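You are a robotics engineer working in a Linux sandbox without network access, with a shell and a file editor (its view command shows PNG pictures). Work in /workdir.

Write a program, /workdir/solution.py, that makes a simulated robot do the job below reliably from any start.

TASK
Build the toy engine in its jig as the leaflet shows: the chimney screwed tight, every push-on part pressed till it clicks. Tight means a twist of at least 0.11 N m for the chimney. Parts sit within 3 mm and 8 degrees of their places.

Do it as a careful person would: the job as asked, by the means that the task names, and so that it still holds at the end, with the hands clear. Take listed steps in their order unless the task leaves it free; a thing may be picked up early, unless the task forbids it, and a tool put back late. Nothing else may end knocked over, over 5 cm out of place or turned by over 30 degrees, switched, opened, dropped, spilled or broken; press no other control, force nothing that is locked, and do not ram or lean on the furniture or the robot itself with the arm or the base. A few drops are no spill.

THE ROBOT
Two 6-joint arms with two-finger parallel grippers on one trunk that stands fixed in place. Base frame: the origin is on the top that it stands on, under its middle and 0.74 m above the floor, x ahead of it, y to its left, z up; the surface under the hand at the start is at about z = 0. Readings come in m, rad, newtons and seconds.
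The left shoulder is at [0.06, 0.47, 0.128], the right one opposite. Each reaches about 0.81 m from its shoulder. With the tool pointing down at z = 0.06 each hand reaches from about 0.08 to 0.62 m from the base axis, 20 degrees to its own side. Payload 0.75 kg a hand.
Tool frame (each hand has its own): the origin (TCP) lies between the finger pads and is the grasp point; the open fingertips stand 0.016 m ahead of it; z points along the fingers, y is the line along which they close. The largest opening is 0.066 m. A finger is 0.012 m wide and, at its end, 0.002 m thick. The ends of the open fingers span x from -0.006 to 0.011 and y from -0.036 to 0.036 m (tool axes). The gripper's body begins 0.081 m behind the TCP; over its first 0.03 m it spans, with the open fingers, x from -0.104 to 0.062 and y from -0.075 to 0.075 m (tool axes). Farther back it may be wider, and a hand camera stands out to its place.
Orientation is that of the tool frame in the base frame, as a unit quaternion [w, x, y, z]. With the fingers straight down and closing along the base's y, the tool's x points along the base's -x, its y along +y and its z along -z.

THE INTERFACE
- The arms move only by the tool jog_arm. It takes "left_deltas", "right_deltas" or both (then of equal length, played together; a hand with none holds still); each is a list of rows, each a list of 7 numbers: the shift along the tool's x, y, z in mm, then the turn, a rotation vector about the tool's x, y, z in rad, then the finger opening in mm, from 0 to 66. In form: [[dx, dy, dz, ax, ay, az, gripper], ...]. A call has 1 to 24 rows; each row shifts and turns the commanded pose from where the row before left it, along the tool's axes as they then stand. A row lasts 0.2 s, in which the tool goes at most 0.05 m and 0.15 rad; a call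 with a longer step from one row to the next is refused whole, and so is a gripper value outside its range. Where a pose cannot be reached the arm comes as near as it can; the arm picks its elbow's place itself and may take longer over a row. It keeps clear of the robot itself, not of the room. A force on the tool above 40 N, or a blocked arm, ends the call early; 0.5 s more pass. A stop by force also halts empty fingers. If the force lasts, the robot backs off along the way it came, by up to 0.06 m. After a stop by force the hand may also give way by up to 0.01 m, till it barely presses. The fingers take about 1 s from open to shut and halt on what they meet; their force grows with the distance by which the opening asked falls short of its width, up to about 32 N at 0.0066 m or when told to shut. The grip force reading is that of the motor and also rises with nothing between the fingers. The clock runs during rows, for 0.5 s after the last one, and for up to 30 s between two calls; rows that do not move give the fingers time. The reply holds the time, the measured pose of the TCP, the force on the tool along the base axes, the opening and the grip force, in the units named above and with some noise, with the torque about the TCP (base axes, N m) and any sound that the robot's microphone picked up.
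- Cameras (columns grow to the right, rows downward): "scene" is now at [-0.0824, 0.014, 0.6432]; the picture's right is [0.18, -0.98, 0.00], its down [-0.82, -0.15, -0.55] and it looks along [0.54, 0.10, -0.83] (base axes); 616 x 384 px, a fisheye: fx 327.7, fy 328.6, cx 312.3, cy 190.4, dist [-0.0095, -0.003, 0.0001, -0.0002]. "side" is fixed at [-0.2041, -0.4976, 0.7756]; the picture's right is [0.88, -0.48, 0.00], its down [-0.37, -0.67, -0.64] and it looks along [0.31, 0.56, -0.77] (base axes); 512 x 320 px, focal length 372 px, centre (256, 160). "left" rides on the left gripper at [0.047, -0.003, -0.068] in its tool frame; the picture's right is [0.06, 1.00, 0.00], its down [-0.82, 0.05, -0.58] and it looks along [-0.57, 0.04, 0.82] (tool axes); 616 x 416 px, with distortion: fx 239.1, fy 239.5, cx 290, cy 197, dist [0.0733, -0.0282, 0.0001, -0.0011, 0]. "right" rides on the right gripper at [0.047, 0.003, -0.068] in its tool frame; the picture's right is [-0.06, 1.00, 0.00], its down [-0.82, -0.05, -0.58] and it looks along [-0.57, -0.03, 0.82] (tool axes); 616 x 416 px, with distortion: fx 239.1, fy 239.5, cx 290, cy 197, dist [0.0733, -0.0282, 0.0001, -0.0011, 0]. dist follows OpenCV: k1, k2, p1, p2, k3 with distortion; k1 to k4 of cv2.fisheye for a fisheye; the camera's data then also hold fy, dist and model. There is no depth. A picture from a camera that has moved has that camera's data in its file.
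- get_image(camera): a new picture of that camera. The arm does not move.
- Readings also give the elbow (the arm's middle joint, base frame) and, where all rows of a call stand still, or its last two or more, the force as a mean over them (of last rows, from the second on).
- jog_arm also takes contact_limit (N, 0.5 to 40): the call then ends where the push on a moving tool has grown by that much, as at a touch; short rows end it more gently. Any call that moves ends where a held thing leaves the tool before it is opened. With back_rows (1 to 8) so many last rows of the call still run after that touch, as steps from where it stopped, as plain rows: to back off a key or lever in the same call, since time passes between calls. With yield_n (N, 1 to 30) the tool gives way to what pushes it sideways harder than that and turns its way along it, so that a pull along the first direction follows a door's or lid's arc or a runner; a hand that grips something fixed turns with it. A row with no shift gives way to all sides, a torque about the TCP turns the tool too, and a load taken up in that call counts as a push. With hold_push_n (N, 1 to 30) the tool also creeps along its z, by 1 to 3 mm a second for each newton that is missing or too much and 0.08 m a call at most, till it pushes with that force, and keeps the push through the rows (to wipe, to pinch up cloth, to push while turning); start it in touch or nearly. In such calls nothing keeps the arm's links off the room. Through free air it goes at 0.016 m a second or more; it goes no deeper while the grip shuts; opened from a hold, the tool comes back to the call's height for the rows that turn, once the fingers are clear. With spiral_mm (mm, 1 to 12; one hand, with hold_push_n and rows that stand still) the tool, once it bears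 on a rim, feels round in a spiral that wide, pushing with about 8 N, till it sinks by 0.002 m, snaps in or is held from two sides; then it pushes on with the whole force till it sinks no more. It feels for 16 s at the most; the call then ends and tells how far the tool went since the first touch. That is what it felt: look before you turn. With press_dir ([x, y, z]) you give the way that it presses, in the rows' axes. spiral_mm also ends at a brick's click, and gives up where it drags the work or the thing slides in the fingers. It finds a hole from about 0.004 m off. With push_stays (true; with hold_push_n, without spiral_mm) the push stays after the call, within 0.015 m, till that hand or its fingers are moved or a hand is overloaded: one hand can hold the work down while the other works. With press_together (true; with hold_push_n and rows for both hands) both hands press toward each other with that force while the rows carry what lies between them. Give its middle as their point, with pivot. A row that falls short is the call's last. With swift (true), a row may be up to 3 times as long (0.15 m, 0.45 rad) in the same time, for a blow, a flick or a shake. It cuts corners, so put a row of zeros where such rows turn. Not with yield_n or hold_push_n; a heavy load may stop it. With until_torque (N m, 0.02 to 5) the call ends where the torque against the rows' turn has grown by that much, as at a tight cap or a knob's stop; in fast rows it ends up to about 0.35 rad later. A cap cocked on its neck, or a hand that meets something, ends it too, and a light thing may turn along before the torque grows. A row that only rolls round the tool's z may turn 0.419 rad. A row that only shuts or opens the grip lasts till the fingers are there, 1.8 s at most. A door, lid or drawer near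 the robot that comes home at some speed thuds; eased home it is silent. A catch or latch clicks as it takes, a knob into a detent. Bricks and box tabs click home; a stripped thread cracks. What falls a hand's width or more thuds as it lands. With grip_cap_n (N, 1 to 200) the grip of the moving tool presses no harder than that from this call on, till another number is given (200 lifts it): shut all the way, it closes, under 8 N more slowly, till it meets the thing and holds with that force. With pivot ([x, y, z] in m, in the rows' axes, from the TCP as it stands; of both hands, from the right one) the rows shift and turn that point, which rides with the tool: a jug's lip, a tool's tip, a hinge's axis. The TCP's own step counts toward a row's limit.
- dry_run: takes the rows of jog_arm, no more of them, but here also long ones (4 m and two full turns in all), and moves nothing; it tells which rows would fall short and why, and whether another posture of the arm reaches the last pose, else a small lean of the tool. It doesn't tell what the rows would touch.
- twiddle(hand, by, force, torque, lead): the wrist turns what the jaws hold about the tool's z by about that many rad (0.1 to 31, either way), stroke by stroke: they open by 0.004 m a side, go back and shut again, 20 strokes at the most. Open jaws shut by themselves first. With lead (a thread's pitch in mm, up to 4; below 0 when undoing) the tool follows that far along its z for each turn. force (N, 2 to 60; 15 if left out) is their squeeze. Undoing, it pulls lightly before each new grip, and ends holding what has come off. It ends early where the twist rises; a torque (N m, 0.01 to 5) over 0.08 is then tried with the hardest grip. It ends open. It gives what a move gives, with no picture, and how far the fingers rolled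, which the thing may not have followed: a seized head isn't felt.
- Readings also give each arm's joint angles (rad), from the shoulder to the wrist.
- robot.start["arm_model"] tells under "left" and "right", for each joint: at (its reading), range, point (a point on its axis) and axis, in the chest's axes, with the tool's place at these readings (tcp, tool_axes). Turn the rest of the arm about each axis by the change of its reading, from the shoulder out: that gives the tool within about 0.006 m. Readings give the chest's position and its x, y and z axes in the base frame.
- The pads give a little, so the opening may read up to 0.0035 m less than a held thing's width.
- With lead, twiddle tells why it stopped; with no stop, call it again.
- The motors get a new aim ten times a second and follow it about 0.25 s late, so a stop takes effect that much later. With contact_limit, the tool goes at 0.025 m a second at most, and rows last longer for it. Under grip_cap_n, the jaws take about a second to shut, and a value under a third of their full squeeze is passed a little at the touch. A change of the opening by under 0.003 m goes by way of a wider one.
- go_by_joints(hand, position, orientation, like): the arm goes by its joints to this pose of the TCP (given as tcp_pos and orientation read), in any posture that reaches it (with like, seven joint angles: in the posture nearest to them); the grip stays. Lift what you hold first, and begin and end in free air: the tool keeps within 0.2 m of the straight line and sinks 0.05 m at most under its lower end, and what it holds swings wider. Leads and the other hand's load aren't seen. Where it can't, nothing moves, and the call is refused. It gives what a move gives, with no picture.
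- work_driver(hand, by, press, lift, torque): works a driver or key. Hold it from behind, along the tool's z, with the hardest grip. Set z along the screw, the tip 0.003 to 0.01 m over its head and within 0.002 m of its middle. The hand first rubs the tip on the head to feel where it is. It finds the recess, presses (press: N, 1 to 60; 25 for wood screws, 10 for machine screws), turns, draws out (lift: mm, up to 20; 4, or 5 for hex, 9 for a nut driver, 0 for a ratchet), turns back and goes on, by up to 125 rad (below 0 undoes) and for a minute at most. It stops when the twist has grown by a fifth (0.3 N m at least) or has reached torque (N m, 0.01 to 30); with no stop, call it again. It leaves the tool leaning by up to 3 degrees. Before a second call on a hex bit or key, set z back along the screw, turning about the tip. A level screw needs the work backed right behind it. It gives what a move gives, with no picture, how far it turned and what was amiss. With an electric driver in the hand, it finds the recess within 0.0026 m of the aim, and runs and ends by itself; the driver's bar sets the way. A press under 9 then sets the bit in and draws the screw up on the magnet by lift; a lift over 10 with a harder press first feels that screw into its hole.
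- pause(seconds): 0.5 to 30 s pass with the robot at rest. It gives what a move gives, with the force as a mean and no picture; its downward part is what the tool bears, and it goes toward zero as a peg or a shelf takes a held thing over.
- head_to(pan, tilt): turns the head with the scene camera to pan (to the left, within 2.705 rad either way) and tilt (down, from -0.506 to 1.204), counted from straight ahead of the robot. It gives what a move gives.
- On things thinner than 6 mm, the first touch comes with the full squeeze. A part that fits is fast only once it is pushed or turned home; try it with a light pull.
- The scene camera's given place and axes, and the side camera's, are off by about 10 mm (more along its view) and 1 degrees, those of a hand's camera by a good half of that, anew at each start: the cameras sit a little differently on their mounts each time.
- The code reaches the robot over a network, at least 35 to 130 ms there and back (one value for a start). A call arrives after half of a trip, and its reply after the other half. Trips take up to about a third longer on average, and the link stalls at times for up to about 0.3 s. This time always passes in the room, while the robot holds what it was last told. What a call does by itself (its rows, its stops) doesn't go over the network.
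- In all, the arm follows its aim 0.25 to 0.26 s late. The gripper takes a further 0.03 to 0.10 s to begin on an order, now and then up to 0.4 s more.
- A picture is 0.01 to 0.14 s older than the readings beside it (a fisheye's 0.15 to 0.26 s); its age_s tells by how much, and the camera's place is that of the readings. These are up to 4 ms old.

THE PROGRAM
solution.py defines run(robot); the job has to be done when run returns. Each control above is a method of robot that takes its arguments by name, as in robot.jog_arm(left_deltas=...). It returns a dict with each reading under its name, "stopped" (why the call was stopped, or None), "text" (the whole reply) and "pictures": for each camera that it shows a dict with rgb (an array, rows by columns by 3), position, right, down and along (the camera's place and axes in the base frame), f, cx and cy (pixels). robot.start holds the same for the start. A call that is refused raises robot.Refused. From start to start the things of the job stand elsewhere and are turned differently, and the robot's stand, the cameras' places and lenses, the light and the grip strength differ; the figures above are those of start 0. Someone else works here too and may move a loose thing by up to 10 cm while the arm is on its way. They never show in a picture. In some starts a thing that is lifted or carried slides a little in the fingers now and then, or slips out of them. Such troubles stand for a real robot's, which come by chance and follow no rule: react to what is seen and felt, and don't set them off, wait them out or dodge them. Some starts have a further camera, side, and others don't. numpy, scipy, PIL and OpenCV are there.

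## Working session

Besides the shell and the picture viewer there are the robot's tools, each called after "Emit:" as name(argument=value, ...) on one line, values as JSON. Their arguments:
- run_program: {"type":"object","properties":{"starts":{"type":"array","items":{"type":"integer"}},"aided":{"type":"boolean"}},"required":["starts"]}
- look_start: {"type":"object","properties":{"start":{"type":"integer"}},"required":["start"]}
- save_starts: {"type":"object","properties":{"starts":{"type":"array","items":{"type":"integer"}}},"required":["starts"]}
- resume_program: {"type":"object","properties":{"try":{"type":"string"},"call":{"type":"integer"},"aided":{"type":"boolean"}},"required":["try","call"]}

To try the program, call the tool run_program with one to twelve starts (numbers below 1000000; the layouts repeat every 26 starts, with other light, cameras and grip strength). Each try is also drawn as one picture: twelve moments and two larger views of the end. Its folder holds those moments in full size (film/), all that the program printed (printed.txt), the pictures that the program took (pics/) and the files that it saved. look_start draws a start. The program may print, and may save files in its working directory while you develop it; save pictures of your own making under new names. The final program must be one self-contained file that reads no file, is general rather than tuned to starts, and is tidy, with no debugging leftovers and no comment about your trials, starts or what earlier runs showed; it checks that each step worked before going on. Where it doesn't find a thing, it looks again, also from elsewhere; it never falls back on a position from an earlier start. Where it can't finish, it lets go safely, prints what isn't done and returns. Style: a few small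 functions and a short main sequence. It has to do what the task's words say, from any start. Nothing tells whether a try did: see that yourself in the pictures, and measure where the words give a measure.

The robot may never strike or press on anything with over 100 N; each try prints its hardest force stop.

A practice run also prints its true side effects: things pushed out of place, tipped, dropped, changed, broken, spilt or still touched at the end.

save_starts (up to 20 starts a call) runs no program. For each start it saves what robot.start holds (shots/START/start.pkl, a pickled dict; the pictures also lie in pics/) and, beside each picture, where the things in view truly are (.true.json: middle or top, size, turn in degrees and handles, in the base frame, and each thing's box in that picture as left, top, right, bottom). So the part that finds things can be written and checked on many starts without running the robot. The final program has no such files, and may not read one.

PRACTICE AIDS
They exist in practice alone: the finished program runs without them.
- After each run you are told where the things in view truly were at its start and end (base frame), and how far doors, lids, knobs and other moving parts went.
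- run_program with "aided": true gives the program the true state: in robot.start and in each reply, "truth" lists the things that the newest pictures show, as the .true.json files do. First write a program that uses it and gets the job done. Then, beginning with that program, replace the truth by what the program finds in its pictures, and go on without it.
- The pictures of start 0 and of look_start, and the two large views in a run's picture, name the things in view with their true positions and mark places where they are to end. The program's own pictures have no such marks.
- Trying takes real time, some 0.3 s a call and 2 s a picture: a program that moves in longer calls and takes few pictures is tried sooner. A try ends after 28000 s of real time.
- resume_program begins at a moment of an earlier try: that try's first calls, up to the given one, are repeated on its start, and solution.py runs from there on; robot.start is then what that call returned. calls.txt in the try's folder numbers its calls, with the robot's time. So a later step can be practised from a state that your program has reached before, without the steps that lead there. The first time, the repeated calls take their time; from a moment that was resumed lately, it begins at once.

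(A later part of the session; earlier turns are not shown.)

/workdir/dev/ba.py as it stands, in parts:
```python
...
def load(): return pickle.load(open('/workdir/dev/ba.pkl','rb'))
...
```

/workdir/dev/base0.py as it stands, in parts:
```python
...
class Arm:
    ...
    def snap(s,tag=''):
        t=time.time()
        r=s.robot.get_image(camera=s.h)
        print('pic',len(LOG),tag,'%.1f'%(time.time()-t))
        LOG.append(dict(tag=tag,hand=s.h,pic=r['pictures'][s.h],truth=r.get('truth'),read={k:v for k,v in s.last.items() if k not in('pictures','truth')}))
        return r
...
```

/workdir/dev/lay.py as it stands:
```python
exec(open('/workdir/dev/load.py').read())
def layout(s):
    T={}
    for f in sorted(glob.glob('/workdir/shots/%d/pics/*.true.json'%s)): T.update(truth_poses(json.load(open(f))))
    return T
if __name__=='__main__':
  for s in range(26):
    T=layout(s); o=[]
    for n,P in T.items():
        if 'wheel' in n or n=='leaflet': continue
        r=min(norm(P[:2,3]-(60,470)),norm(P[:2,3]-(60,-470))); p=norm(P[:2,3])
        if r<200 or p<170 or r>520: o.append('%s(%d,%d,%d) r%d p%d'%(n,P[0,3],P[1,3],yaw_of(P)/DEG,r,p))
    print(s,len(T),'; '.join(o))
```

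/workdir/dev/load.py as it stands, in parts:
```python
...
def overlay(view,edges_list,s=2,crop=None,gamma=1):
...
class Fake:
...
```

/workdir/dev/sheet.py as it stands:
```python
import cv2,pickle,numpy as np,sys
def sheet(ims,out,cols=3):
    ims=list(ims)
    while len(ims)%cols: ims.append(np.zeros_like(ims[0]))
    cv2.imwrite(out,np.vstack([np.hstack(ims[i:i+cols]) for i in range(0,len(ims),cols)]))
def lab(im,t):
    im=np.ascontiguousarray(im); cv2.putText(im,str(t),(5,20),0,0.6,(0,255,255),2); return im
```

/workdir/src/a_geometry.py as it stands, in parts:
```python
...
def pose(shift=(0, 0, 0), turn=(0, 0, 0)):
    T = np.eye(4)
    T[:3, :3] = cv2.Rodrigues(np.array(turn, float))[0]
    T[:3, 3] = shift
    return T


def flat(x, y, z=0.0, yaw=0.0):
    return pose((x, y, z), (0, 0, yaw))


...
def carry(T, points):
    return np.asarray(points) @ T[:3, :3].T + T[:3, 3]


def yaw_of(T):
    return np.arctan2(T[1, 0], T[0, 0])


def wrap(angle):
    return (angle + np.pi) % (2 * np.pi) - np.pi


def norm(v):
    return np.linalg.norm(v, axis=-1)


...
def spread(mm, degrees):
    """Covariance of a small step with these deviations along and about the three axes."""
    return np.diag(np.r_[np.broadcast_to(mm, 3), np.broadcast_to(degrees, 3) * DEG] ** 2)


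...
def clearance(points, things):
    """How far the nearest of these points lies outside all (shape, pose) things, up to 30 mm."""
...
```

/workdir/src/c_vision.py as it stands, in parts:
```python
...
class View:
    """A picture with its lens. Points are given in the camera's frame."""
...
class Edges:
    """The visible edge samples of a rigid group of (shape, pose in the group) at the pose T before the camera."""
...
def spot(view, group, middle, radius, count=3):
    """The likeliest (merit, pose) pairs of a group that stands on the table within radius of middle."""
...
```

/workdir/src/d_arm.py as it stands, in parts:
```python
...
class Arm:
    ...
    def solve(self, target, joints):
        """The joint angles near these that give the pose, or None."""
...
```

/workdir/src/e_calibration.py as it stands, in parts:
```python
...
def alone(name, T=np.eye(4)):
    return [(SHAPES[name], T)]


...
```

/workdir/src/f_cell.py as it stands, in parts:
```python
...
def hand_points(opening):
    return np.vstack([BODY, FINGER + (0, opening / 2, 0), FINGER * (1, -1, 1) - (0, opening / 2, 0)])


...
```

Emit:
resume_program(try="029_start0", call=483)

```text
start 0: the program crashed; ended at 947 s after 94 calls; force stops 28, the hardest at 49 N; side effects: none; picture: runs/030_start0/film.png
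truly, at the start (base frame, m): engine chassis middle [0.041, 0.218, 0.012], turned -92.0 degrees; geared wheelset middle [0.14, 0.26, 0.026], turned -90.0 degrees; plain wheelset middle [0.14, 0.312, 0.026], turned -90.0 degrees; plain wheelset middle [0.14, 0.208, 0.026], turned -90.0 degrees; engine motor middle [0.243, 0.106, 0.008], turned -106.0 degrees; ballast weight middle [0.251, 0.272, 0.011], turned -56.0 degrees; green boiler middle [0.116, -0.173, 0.025], turned -94.0 degrees; green cell middle [0.153, 0.377, 0.007], turned -119.0 degrees; red footplate middle [0.033, -0.177, 0.035], turned -93.0 degrees; chimney middle [0.247, -0.082, 0.015], turned -101.0 degrees; yellow dome middle [0.275, -0.217, 0.009], turned -60.0 degrees; headlamp middle [0.171, -0.298, 0.009], turned -109.0 degrees; blue cab middle [0.084, -0.314, 0.022], turned -106.0 degrees; cab roof middle [0.297, -0.164, 0.007], turned -91.0 degrees; coal bunker middle [0.376, -0.173, 0.012], turned -68.0 degrees; engine leaflet middle [0.413, 0.096, 0.133], turned -89.0 degrees
truly, at the end (base frame, m): engine chassis middle [0.165, 0.026, 0.034], turned -90.0 degrees; geared wheelset middle [0.163, 0.06, 0.03], turned -90.0 degrees; plain wheelset middle [0.165, 0.015, 0.03], turned -90.0 degrees; plain wheelset middle [0.164, -0.028, 0.03], turned -90.0 degrees; green boiler middle [0.165, -0.008, 0.079], turned -90.0 degrees; green cell middle [0.153, 0.377, 0.007], turned -119.0 degrees; red footplate middle [0.165, 0.019, 0.072], turned -90.0 degrees; chimney middle [0.165, -0.037, 0.11], turned -125.0 degrees; yellow dome middle [0.164, -0.001, 0.106], turned -100.0 degrees; headlamp middle [0.204, -0.103, 0.007], turned 169.0 degrees; blue cab middle [0.084, -0.314, 0.022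], turned -106.0 degrees; cab roof middle [0.297, -0.164, 0.007], turned -91.0 degrees; coal bunker middle [0.165, 0.092, 0.066], turned -90.0 degrees; engine leaflet middle [0.39, 0.156, 0.133], turned -94.0 degrees; small parts carton middle [0.545, 0.48, 0.065], turned -84.0 degrees
Traceback (most recent call last):
  File "solution.py", line 4, in run
    try: main(robot)
         ~~~~^^^^^^^
  File "solution.py", line 8, in main
    for p in PARTS[11:]: trial(cell,R,p,(4,8,12))
                         ~~~~~^^^^^^^^^^^^^^^^^^^
  File "<string>", line 14, in trial
  File "<string>", line 25, in press
  File "/workdir/src/d_arm.py", line 108, in go
    lag, moved = aims[-1] - self.joints, self.joints - before
                 ~~~~~~~~~^~~~~~~~~~~~~
TypeError: unsupported operand type(s) for -: 'float' and 'NoneType'
```

```bash
cd /workdir && grep -v "miss\|CHECK\|open\|up \[" runs/030*/log.txt | cut -c1-175
```

```text
[493] gripped 13.6 [-0.26 -0.3  -0.02  0.05 -0.21  0.11] [ 0.08  0.72  0.5   0.17 -0.13  0.09]
[495] sight headlamp held 0.67 [ 0.07  0.01  0.09 -0.01 -0.08 -0.  ] engine 0.75 192 [0.17 0.22 0.61] [ 0.02  0.04  0.41 -0.01 -0.03 -0.09]
[497]   >> jog_arm ['stopped in row 5 (right hand): the force on the tool passed its limit at 43 N (the readings are from after the stop); the commanded pose is now the measur
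[498]   >> jog_arm ['stopped in row 6 (right hand): the force on the tool passed its limit at 40 N (the readings are from after the stop); the commanded pose is now the measur
[499]   >> jog_arm ['stopped in row 5 (right hand): the force on the tool passed its limit at 41 N (the readings are from after the stop); the commanded pose is now the measur
[500]   >> jog_arm ['stopped in row 5 (right hand): the force on the tool passed its limit at 42 N (the readings are from after the stop); the commanded pose is now the measur
[501] sight headlamp held 0.68 [ 0.01 -0.03  0.01  0.   -0.02 -0.  ] engine 0.80 190 [0.13 0.19 0.38] [ 0.03 -0.2   0.01 -0.07 -0.02 -0.04]
[502]   >> jog_arm ['stopped in row 6 (right hand): the force on the tool passed its limit at 46 N (the readings are from after the stop); the commanded pose is now the measur
[503]   >> jog_arm ['stopped in row 5 (right hand): the force on the tool passed its limit at 47 N (the readings are from after the stop); the commanded pose is now the measur
[504]   >> jog_arm ['stopped in row 5 (right hand): the force on the tool passed its limit at 45 N (the readings are from after the stop); the commanded pose is now the measur
[505]   >> jog_arm ['stopped in row 5 (right hand): the force on the tool passed its limit at 41 N (the readings are from after the stop); the commanded pose is now the measur
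[506]   >> jog_arm ['stopped in row 5 (right hand): the force on the tool passed its limit at 45 N (the readings are from after the stop); the commanded pose is now the measur
[507] sight headlamp held 0.67 [ 0.01 -0.02  0.01  0.   -0.02 -0.  ] engine 0.80 193 [0.14 0.18 0.47] [ 0.03 -0.21  0.01  0.02 -0.    0.02]
[508]   >> jog_arm ['stopped in row 5 (right hand): the force on the tool passed its limit at 44 N (the readings are from after the stop); the commanded pose is now the measur
[509]   >> jog_arm ['stopped in row 6 (right hand): the force on the tool passed its limit at 44 N (the readings are from after the stop); the commanded pose is now the measur
[510]   >> jog_arm ['stopped in row 6 (right hand): the force on the tool passed its limit at 46 N (the readings are from after the stop); the commanded pose is now the measur
[511]   >> jog_arm ['stopped in row 5 (right hand): the force on the tool passed its limit at 42 N (the readings are from after the stop); the commanded pose is now the measur
[512]   >> jog_arm ['stopped in row 6 (right hand): the force on the tool passed its limit at 43 N (the readings are from after the stop); the commanded pose is now the measur
[513] sight headlamp held 0.67 [ 0.   -0.01  0.01 -0.   -0.01  0.  ] engine 0.78 184 [0.15 0.16 0.43] [ 0.16  0.39 -0.14  0.1  -0.04 -0.04]
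[514]   >> jog_arm ['stopped in row 6 (right hand): the force on the tool passed its limit at 46 N (the readings are from after the stop); the commanded pose is now the measur
[515]   >> jog_arm ['stopped in row 6 (right hand): the force on the tool passed its limit at 48 N (the readings are from after the stop); the commanded pose is now the measur
[516]   >> jog_arm ['stopped in row 7 (right hand): the force on the tool passed its limit at 47 N (the readings are from after the stop); the commanded pose is now the measur
[517]   >> jog_arm ['stopped in row 6 (right hand): the force on the tool passed its limit at 40 N (the readings are from after the stop); the commanded pose is now the measur
[518]   >> jog_arm ['stopped in row 6 (right hand): the force on the tool passed its limit at 46 N (the readings are from after the stop); the commanded pose is now the measur
[519]   >> jog_arm ['stopped in row 7 (right hand): the force on the tool passed its limit at 44 N (the readings are from after the stop); the commanded pose is now the measur
[520]   >> jog_arm ['stopped in row 5 (right hand): the force on the tool passed its limit at 46 N (the readings are from after the stop); the commanded pose is now the measur
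[521]   >> jog_arm ['stopped in row 6 (right hand): the force on the tool passed its limit at 47 N (the readings are from after the stop); the commanded pose is now the measur
[522]   >> jog_arm ['stopped in row 4 (right hand): the force on the tool passed its limit at 41 N (the readings are from after the stop); the commanded pose is now the measur
[523]   >> jog_arm ['stopped in row 5 (right hand): the force on the tool passed its limit at 43 N (the readings are from after the stop); the commanded pose is now the measur
[524]   >> jog_arm ['stopped in row 6 (right hand): the force on the tool passed its limit at 46 N (the readings are from after the stop); the commanded pose is now the measur
[525]   >> jog_arm ['stopped in row 6 (right hand): the force on the tool passed its limit at 48 N (the readings are from after the stop); the commanded pose is now the measur
[525] eased [ 8.41 20.58  9.54  0.33 -0.78  5.52]
[526]   >> jog_arm ['stopped in row 6 (right hand): the force on the tool passed its limit at 43 N (the readings are from after the stop); the commanded pose is now the measur
[526] down 4.5 [ 8.43 20.74  9.15  0.25 -0.85  5.84] [-0.7 -4.3  3.7]
[527]   >> jog_arm ['stopped in row 6 (right hand): the force on the tool passed its limit at 49 N (the readings are from after the stop); the commanded pose is now the measur
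[527] down 2 [ 8.84 20.79  8.36  0.16 -0.93  6.17] [-0.9 -3.4  3.2]
[528] push 4 [ 9.86 21.65  4.33 -0.27 -1.46  7.71] [-1.6, -19.53, 24.19]
[529] push 8 [ 13.64  19.96 -15.41  -1.46  -3.85   8.25] [1.06, -7.6, 13.55]
[530] push 12 [ 17.09  19.61 -22.6   -2.21  -4.54   9.87] [-1.08, -18.72, 29.87]
[532] sight headlamp held 0.72 [ 0.01  0.04  0.13 -0.03 -0.12  0.  ] engine 0.73 107 [0.18 0.19 0.5 ] [ 0.08 -0.07  0.41 -0.05  0.01 -0.1 ]
[532] relaxed [ 16.96  19.97 -22.95  -2.18  -4.67  10.62] [ -2.6 -19.3  23.6]
[536] SEAT headlamp 0.04 [77.72  0.07 33.42  0.   -0.21  0.04] (78.3, 32)
[550] gripped 44.9 [ 0.03  0.48  1.08 -0.26 -0.    0.08] [-0.11  0.14  0.89 -0.09 -0.03  0.07]
[552] sight bunker held 0.87 [ 0.11  0.03 -0.03 -0.06 -0.23 -0.05] engine 0.67 193 [0.21 0.22 0.41] [-1.82  0.25 -0.4   0.05  0.06  0.05]
[558] sight bunker held 0.87 [ 0.   -0.01 -0.   -0.02 -0.02  0.  ] engine 0.65 127 [0.2  0.21 0.3 ] [ 0.02 -0.12 -0.21 -0.01 -0.01  0.03]
[564] sight bunker held 0.87 [ 0.   -0.    0.   -0.02 -0.   -0.01] engine 0.64 147 [0.19 0.21 0.29] [ 0.47  0.24  0.09  0.05 -0.08  0.03]
[567] eased [ 0.31  0.18  8.24 -0.05 -0.1   0.15]
[568] down 4.5 [ 0.08  0.26  1.94 -0.05 -0.11 -0.2 ] [ 3.3 19.   1.1]
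[569] down 2 [ 0.13  0.26  1.81 -0.05  0.05 -0.21] [ 1.9 18.4  0.8]
[570]   >> jog_arm ['heard: snap']
[570] push 4 [ 0.8   0.31  0.81  0.11 -0.12 -0.38] [-1.88, -6.47, -0.44]
[571] push 8 [ 0.74  0.31  0.69  0.11  0.05 -0.31] [0.49, 4.32, 6.8]
[572] push 12 [ 0.72  0.31  0.54  0.12  0.37 -0.24] [2.26, 14.03, 14.95]
[574] sight bunker held 0.86 [ 0.09 -0.01  0.03 -0.02 -0.6  -0.01] engine 0.85 125 [0.2  0.18 0.29] [ 0.5   0.3  -0.22  0.15 -0.02  0.02]
[574] relaxed [ 0.32 -0.08  1.02 -0.04 -0.21 -0.27] [ 2.5 18.4  2.2]
```

```bash
cd /workdir && grep "miss" runs/030*/log.txt | head -3; tail -4 runs/030*/log.txt | cut -c1-200; python dev/show.py 030 495r,501r 1.1 0,616,0,416 2; python - <<'E'
import cv2,glob,numpy as np
f=sorted(glob.glob('/workdir/runs/030_start0/film/*')); print([x.split('/')[-1] for x in f])
a=cv2.imread('/workdir/pics/t.png'); b=cv2.imread(f[3]); print(b.shape); b=cv2.resize(b,(a.shape[1],int(b.shape[0]*a.shape[1]/b.shape[1]))); cv2.imwrite('/workdir/pics/t.png',np.vstack([a,b]))
E
```

```text
[495]  miss [  2.57 -18.44 -17.62   0.64   0.3   -0.75]
[501]  miss [  4.95 -18.99  -7.66   0.63  -0.31  -3.33]
[507]  miss [  5.99 -19.44  -4.72   0.27  -0.    -4.44]
[574] sight bunker held 0.86 [ 0.09 -0.01  0.03 -0.02 -0.6  -0.01] engine 0.85 125 [0.2  0.18 0.29] [ 0.5   0.3  -0.22  0.15 -0.02  0.02]
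[574] relaxed [ 0.32 -0.08  1.02 -0.04 -0.21 -0.27] [ 2.5 18.4  2.2]
[575] open 49.0
[576] up [  0.85   0.25 -10.22   0.08   0.25  -0.05]
['00_493s.png', '01_520s.png', '02_547s.png', '03_610s.png', '04_644s.png', '05_679s.png', '06_715s.png', '07_756s.png', '08_796s.png', '09_886s.png', '10_934s.png', '11_947s.png']
(400, 640, 3)
```

View /workdir/pics/t.png

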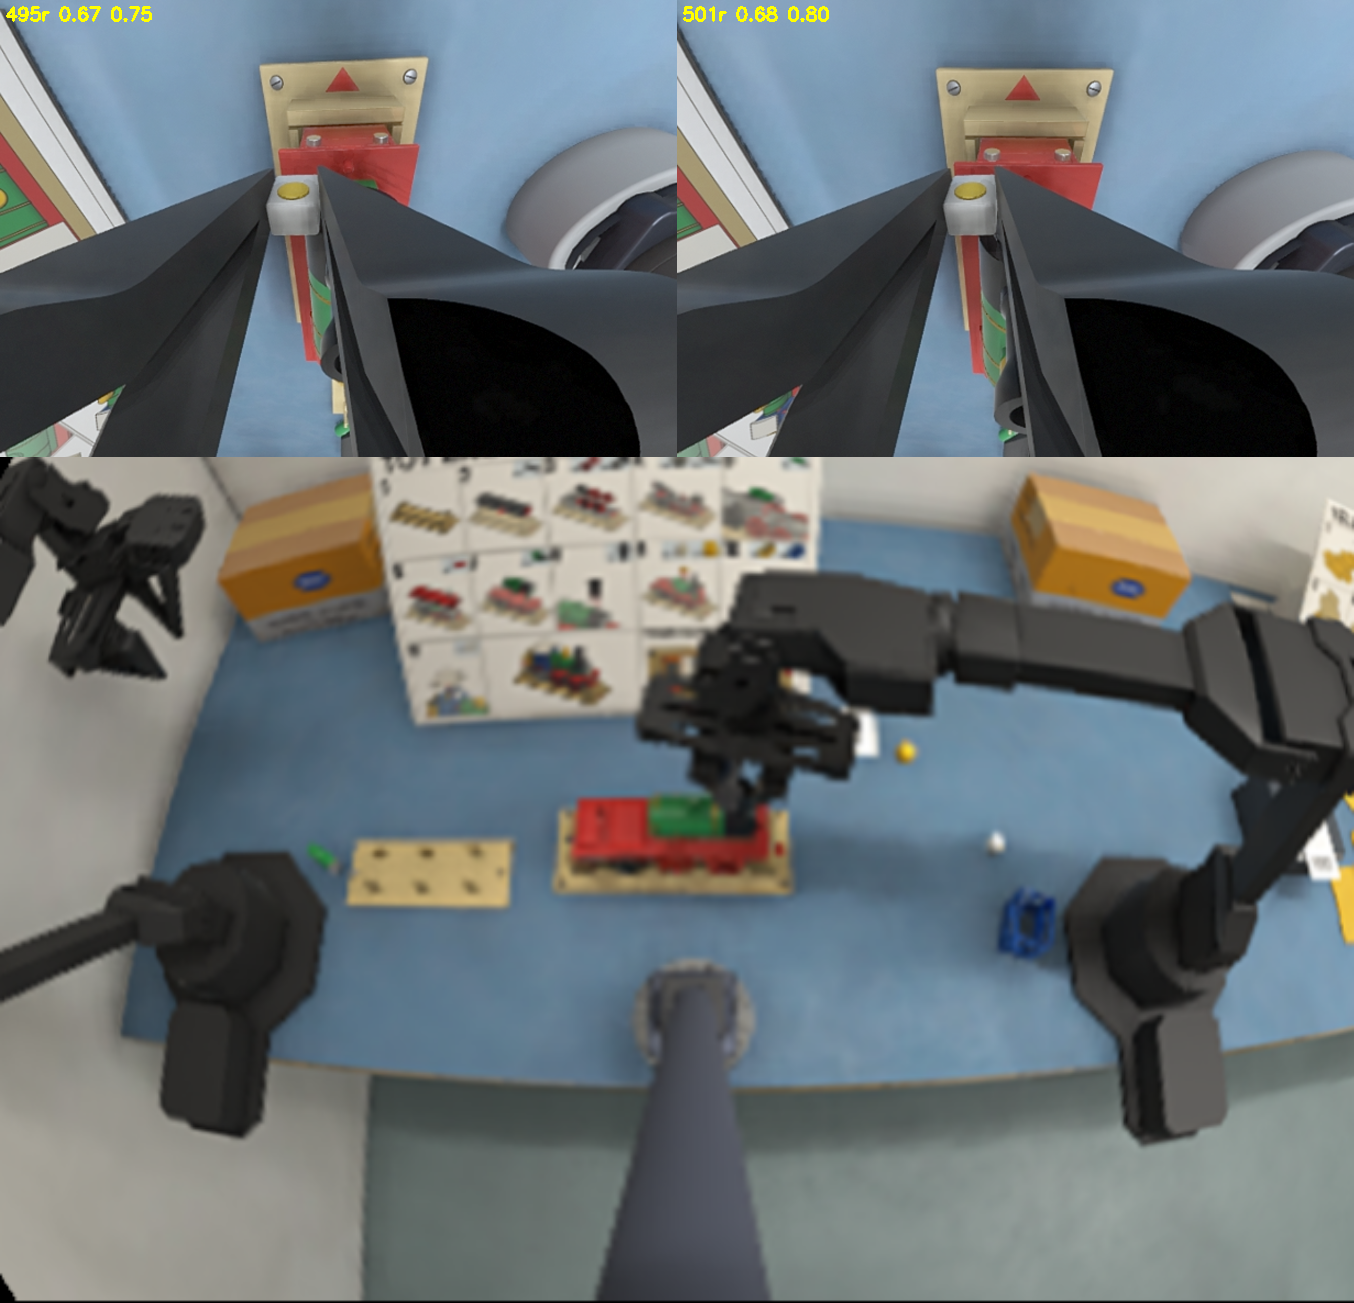

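```bash
cd /workdir && cat > dev/t3.py <<'E'
exec(open('/workdir/dev/load.py').read())
f=sorted(glob.glob('/workdir/runs/030_start0/film/*'))
sheet([lab(cv2.imread(x)[:260,100:560].copy(),x[-8:]) for x in f[9:]],'pics/t.png',3)
st=pickle.load(open('shots/0/start.pkl','rb')); a=Arm(Fake(st),'right'); print(a.pivots,a.limits,a.rest)
for y in (-58,20,59,93):
  for lean in (0,10,20):
    j=a.joints; top=None
    for z in range(60,400,5):
        j=a.solve(flat(165,y,z,90*DEG)@pose(turn=-lean*DEG*Y)@FINGERS_DOWN,j)
        if j is None: break
        top=z; jj=j
        if z==100: j100=j
    print(y,lean,top,jj,j100)
E
python dev/t3.py; sed -n '537,553p' runs/030*/calls.txt | tr '\n' ';'
```

```text
[[  60.01 -470.01   80.  ]
 [  60.01 -470.01  128.  ]
 [  93.11 -431.82  429.7 ]
 [ 219.64 -285.54  480.4 ]
 [ 282.96 -212.36  505.8 ]
 [ 282.06 -213.56  401.1 ]] [[-3.05  3.05]
 [-1.82  1.22]
 [ 0.03  3.11]
 [-3.05  3.05]
 [-1.83  2.2 ]
 [-3.05  3.05]] [ 0.86 -0.03  1.34 -0.    1.84  0.85]
-58 0 355 [ 1.32  0.48  0.41 -0.    2.25 -0.25] [ 1.32  0.29  1.62 -0.    1.23 -0.25]
-58 10 390 [ 1.3   0.42  0.38  0.06  2.17 -0.24] [ 1.3   0.19  1.78  0.05  1.01 -0.3 ]
-58 20 395 [ 1.27  0.18  0.79  0.1   1.84 -0.25] [ 1.27  0.1   1.92  0.14  0.78 -0.38]
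20 0 265 [ 1.36  0.7   0.36 -0.    2.08 -0.21] [ 1.36  0.54  1.21 -0.    1.39 -0.21]
20 10 315 [ 1.34  0.63  0.32  0.04  2.02 -0.21] [ 1.34  0.43  1.41  0.04  1.13 -0.24]
20 20 360 [ 1.33  0.53  0.34  0.09  1.92 -0.2 ] [ 1.33  0.33  1.6   0.11  0.88 -0.3 ]
59 0 200 [ 1.38  0.83  0.35 -0.    1.96 -0.2 ] [ 1.38  0.71  0.92 -0.    1.51 -0.2 ]
59 10 265 [ 1.36  0.76  0.25  0.04  1.96 -0.19] [ 1.36  0.56  1.19  0.04  1.22 -0.22]
59 20 315 [ 1.35  0.61  0.39  0.08  1.8  -0.19] [ 1.35  0.45  1.4   0.09  0.95 -0.27]
93 0 125 [ 1.39  1.02  0.25 -0.    1.87 -0.19] [ 1.39  0.92  0.52 -0.    1.7  -0.19]
93 10 205 [ 1.37  0.83  0.34  0.03  1.8  -0.19] [ 1.37  0.7   0.94  0.03  1.33 -0.2 ]
93 20 270 [ 1.36  0.71  0.36  0.07  1.72 -0.19] [ 1.36  0.57  1.2   0.08  1.03 -0.24]
537 894.7 s jog_arm;538 894.7 s get_image;539 897.0 s jog_arm;540 898.1 s jog_arm;541 899.3 s jog_arm;542 899.4 s get_image;543 901.1 s jog_arm;544 902.3 s jog_arm;545 903.5 s jog_arm;546 904.6 s jog_arm;547 905.8 s jog_arm;548 907.0 s jog_arm;549 908.4 s jog_arm;550 908.4 s get_image;551 914.0 s jog_arm;552 914.0 s get_image;553 917.0 s jog_arm;
```

View /workdir/pics/t.png

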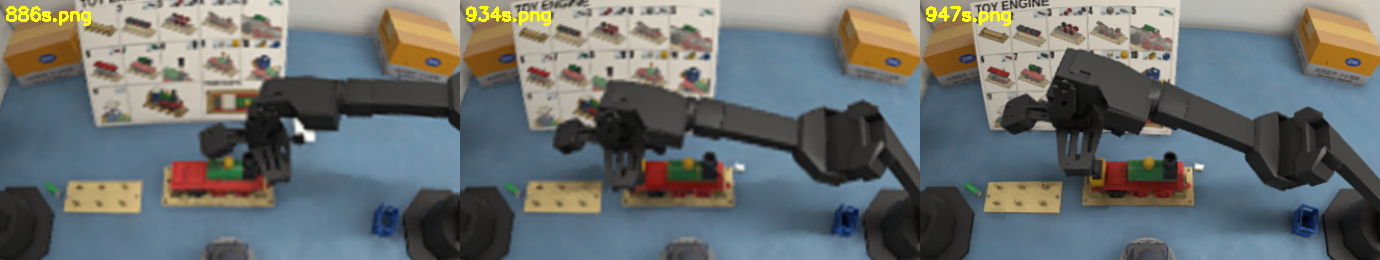

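```bash
cd /workdir && cat > dev/t3.py <<'E'
exec(open('/workdir/dev/load.py').read())
V=pickle.load(open('runs/030_start0/views.pkl','rb')); ims=[]; ck=pickle.load(open('runs/029_start0/ck_483.pkl','rb')); M=ck[1]['arms'][1]['mount']
Lf=flat(413,96,0,-89*DEG)
for v in V:
    if v['call'] in (536,538,542,550,552,558):
        w=View(v['pic']); e=Edges(w,alone('leaflet'),inv(v['pose'])@Lf); ims.append(cv2.resize(lab(overlay(w,[e],3),str(v['call'])),None,fx=.24,fy=.24,interpolation=cv2.INTER_AREA))
        T=v['pose']@inv(M); print(v['call'],T[:3,3],clearance(carry(T,hand_points(50)),alone('leaflet',Lf)))
sheet(ims,'pics/t.png',3)
E
python dev/t3.py
```

```text
536 [178.47 -75.84  89.93] 30.0
538 [ 376.61 -169.24   94.89] 6.399515787187397
542 [ 370.54 -172.27   49.14] 7.9428553223174845
550 [ 371.05 -172.65   24.72] 6.211880561311489
552 [164.17  93.84 108.22] 30.0
558 [162.76  94.36  88.05] 30.0
```

View /workdir/pics/t.png

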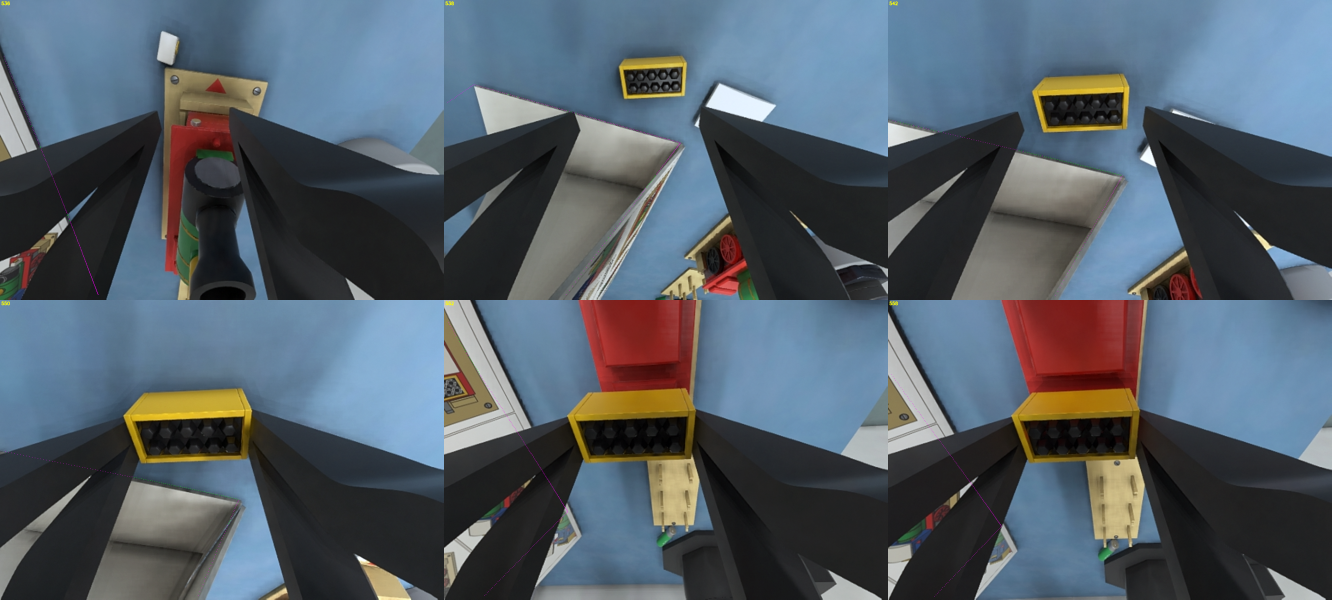

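```bash
cd /workdir
python - <<'E'
import pickle,glob
for f in glob.glob('/workdir/runs/010*/log.pkl')[:1]:
    L=pickle.load(open(f,'rb')); print([(e['tag'],e['hand']) for e in L]); print(L[0].keys())
E
cat dev/det2.py; python - <<'E'
exec(open('/workdir/dev/lay.py').read().split("if __name__")[0])
for s in (16,24): print(s,{n:(int(P[0,3]),int(P[1,3]),int(yaw_of(P)/DEG)) for n,P in layout(s).items()})
print([(s,int(P[0,3]),int(P[1,3]),int(yaw_of(P)/DEG)) for s in range(26) for n,P in layout(s).items() if n=='leaflet'])
sheet([cv2.imread('shots/%d/pics/000_scene.png'%s) for s in (16,24)],'pics/t.png',2)
E
```

```text
exec(open('/workdir/dev/load.py').read())
I=np.eye(4); import collections
C=collections.defaultdict(list)
for s in (4,8,12,15):
    D=pickle.load(open('/workdir/runs/010_start%d/log.pkl'%s,'rb')); e=D['L'][0]
    v=View(e['pic']); v.pose=v.given; T=truth_poses(e['truth']); T['jig']=flat(165,20,0,-90*DEG)
    out=[]
    for n in T:
        if 'wheel' in n or n=='leaflet': continue
        g=[(SHAPES[n],I)]
        f=Fit(v,g,inv(v.pose)@T[n],spread([12,12,1],[.5,.5,3]))
        out.append('%s %.2f'%(n,f.quality))
        top,col,rim=footprint(g)
        px=sample(v.rgb,v.project(carry(f.pose,top))[None])[0]
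        for c in np.unique(col,axis=0): C[n,tuple(c.astype(int).tolist())].append(np.median(px[(col==c).all(1)],0).astype(int).tolist())
    print(s,out)
    for k,p in dict(floor=(300,340),wall=(10,330),pole=(310,330),base=(100,200),leaf=(300,76)).items(): C[k].append(v.rgb[p[1],p[0]].astype(int).tolist())
for k,v in C.items(): print(k,v)
16 {'chassis': (189, -223, 90), 'geared wheelset': (110, -210, 90), 'wheelset': (110, -158, 90), 'motor': (-67, -86, 87), 'weight': (52, -198, 82), 'boiler': (158, 205, 75), 'cell': (19, -328, 106), 'footplate': (243, 156, 86), 'chimney': (81, 243, 100), 'dome': (31, 176, 66), 'headlamp': (-104, 266, 97), 'cab': (230, 367, 77), 'roof': (-63, 159, 65), 'bunker': (-92, 324, 74)}
24 {'chassis': (10, 172, -94), 'geared wheelset': (90, 210, -90), 'wheelset': (90, 158, -90), 'motor': (252, 9, -93), 'weight': (273, 162, -88), 'boiler': (17, -124, -79), 'cell': (113, 334, -72), 'footplate': (-3, -288, -104), 'chimney': (269, -156, -93), 'dome': (131, -228, -87), 'headlamp': (151, -285, -90), 'cab': (206, -377, -105), 'roof': (265, -262, -65), 'bunker': (279, -336, -127)}
[(0, 413, 96, -89), (1, 461, 136, -95), (2, 452, 103, -91), (3, 506, 29, -86), (4, 498, -112, -98), (5, 497, 85, -89), (6, 482, 11, -89), (7, 510, 79, -94), (8, 468, 70, -81), (9, 509, 8, -93), (10, 453, 97, -74), (11, 502, 36, -98), (12, 408, 96, -96), (13, 430, 106, -93), (14, 458, -53, -88), (15, 453, 96, -101), (17, 427, 105, -79), (18, 448, 113, -103), (19, 437, -13, -89), (20, 483, 41, -84), (21, 444, 99, -73), (22, 498, 115, -83), (23, 520, -45, -90), (25, 455, 104, -92)]Traceback (most recent call last):
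  File "<stdin>", line 3, in <module>
TypeError: string indices must be integers, not 'str'
```

View /workdir/pics/t.png

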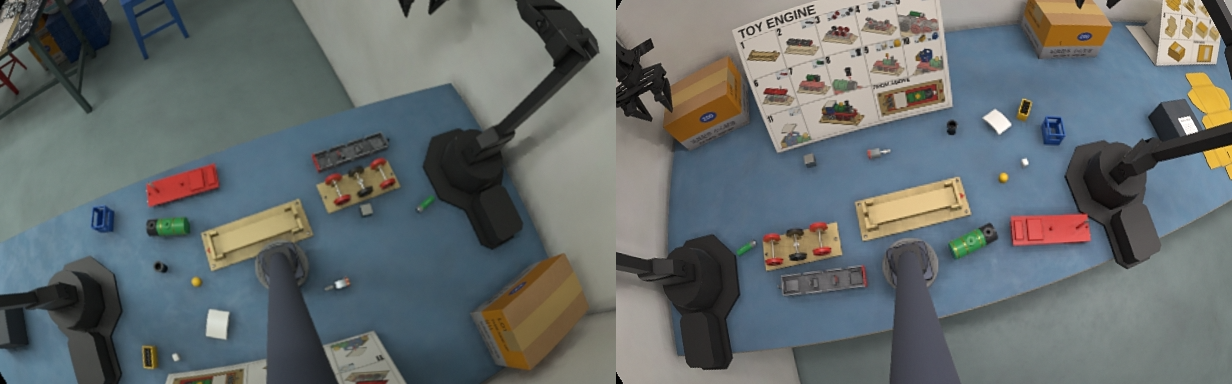

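```bash
cd /workdir && cat > dev/det3.py <<'E'
exec(open('/workdir/dev/lay.py').read().split("if __name__")[0])
RACK=alone('rack')+alone('geared wheelset',flat(0,0,26))+alone('wheelset',flat(52,0,26))+alone('wheelset',flat(-52,0,26))
N=['jig','rack','leaflet','chassis','footplate','boiler','cab','roof','bunker','motor','cell','chimney','weight','dome','headlamp']
def data():
    for s in (4,8,12,15):
        e=pickle.load(open('/workdir/runs/010_start%d/log.pkl'%s,'rb'))['L'][0]; yield s,e['pic']
    for s in (1,2,3,16,24): yield s,pickle.load(open('/workdir/shots/%d/start.pkl'%s,'rb'))['pictures']['scene']
for s,pic in data():
    v=View(pic); T=layout(s); T['jig']=flat(165,20,0,-90*DEG); T['rack']=flat(140,260,0,-90*DEG); o=[]; t=time.time()
    for n in N:
        g=RACK if n=='rack' else alone(n); c=[]
        for m,P in spot(v,g,np.array([150,0,0.]),500):
            f=Fit(v,g,inv(v.pose)@P,spread((3,3,4),(.5,.5,6)),wide=False); Q=v.pose@f.pose
            ok=n in T and norm(Q[:2,3]-T[n][:2,3])<30
            c.append((m*f.quality,'%s%d/%d'%('*' if ok else '',100*m,100*f.quality)+('(%d)'%(wrap(yaw_of(Q)-yaw_of(T[n]))/DEG) if ok else '')))
        c.sort(reverse=True); o.append(n[:5]+' '+' '.join(x[1] for x in c[:2]))
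    print(s,'%.0fs'%(time.time()-t),' | '.join(o))
E
python dev/det3.py
```

```text
4 13s jig *68/49(179) 57/33 | rack 30/8 30/6 | leafl 37/10 38/8 | chass *31/44(178) 34/36 | footp *49/71(178) 37/40 | boile *48/70(-1) 23/4 | cab *62/38(-84) *33/14(-79) | roof *91/89(0) *54/27(-179) | bunke *29/69(-179) 32/25 | motor *74/54(0) 37/21 | cell *46/46(-3) 30/16 | chimn 48/26 49/16 | weigh *85/44(0) 59/23 | dome *83/87(-40) 41/35 | headl *91/58(-21) 64/41
8 9s jig *80/66(-179) 47/36 | rack *36/70(0) 31/6 | leafl 36/19 36/11 | chass *42/52(0) 33/33 | footp *59/74(-179) 45/37 | boile *48/69(1) 24/4 | cab *60/66(3) *35/25(-16) | roof *74/90(-179) *40/22(179) | bunke *33/69(-178) 29/26 | motor *73/62(1) 37/18 | cell 35/2 33/2 | chimn *59/65(151) 48/28 | weigh *83/42(78) 78/5 | dome *82/88(-151) 47/35 | headl *90/61(30) 65/32
12 8s jig 46/38 42/11 | rack 30/11 29/6 | leafl 41/5 39/4 | chass *45/45(178) 33/35 | footp *40/52(179) 39/40 | boile *41/70(-2) 24/3 | cab *38/59(3) *61/34(-2) | roof *74/90(0) 39/9 | bunke 37/21 30/21 | motor 41/13 35/12 | cell 49/49 29/13 | chimn *74/67(-172) 51/30 | weigh *68/51(6) 68/5 | dome *83/86(-78) 45/34 | headl *84/70(-6) 60/35
15 9s jig 52/46 37/24 | rack 32/7 31/6 | leafl 38/6 38/5 | chass *33/43(179) 35/22 | footp *42/55(-179) 38/35 | boile *42/69(0) 25/6 | cab *52/28(-178) *30/20(6) | roof 76/84 44/21 | bunke 28/30 24/17 | motor *70/64(0) 48/17 | cell *67/62(0) 34/13 | chimn *52/71(-70) 50/22 | weigh *79/50(-80) 72/8 | dome *92/87(-64) 43/25 | headl 86/76 70/44
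1 10s jig *60/49(-179) 36/32 | rack 31/31 30/9 | leafl 33/7 29/4 | chass *42/41(-179) 33/17 | footp *58/53(-179) 54/39 | boile *44/69(1) 23/7 | cab *60/66(-176) 25/15 | roof *75/92(-179) *45/36(174) | bunke 40/30 32/19 | motor *75/59(3) 40/9 | cell *58/54(-3) 34/0 | chimn *58/59(173) 53/40 | weigh 74/13 73/2 | dome *86/88(112) 40/26 | headl *89/60(-22) 74/36
2 8s jig *64/68(0) 44/36 | rack 29/13 28/7 | leafl 33/12 27/9 | chass *32/41(179) 30/22 | footp *56/51(0) 46/42 | boile *35/72(0) 24/13 | cab *55/57(-1) *32/23(172) | roof *76/91(0) 37/22 | bunke 43/33 30/33 | motor *68/53(1) 41/17 | cell *59/48(0) 34/7 | chimn *70/64(137) 53/48 | weigh 73/7 77/5 | dome *66/87(135) 37/29 | headl *85/68(-12) 61/29
3 9s jig *69/68(-179) 46/37 | rack *28/72(-179) 29/10 | leafl 28/19 37/6 | chass *47/59(1) 41/35 | footp *60/71(-178) 42/16 | boile *46/73(0) 23/3 | cab *58/71(3) *42/34(173) | roof *80/94(-178) *39/13(-123) | bunke *30/76(177) 33/30 | motor *68/60(-1) 37/16 | cell *37/58(-5) 33/2 | chimn *76/60(-165) 55/33 | weigh 74/4 77/3 | dome *80/91(177) *46/34(52) | headl *81/71(-179) 63/20
16 10s jig 64/47 37/16 | rack 39/63 26/9 | leafl 28/11 33/6 | chass 33/17 30/15 | footp *76/77(179) 52/35 | boile *46/65(0) 30/5 | cab 61/33 *31/39(-7) | roof *66/91(179) 38/6 | bunke 28/4 26/4 | motor 35/10 34/8 | cell *63/40(2) 28/17 | chimn *53/47(52) 48/24 | weigh 47/14 51/12 | dome *83/90(127) 31/43 | headl *74/55(-157) 59/9
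24 10s jig 68/57 51/40 | rack 29/15 27/14 | leafl 36/11 38/3 | chass *43/49(178) 29/43 | footp *53/47(0) 37/32 | boile *40/74(1) 25/4 | cab *60/43(-88) *32/16(-4) | roof *72/91(179) 38/10 | bunke *27/66(179) 30/19 | motor *72/60(1) 39/15 | cell *59/51(-2) 33/0 | chimn *69/65(-171) 50/27 | weigh 68/4 68/4 | dome *84/90(-110) 42/32 | headl *76/51(-65) 72/34
```

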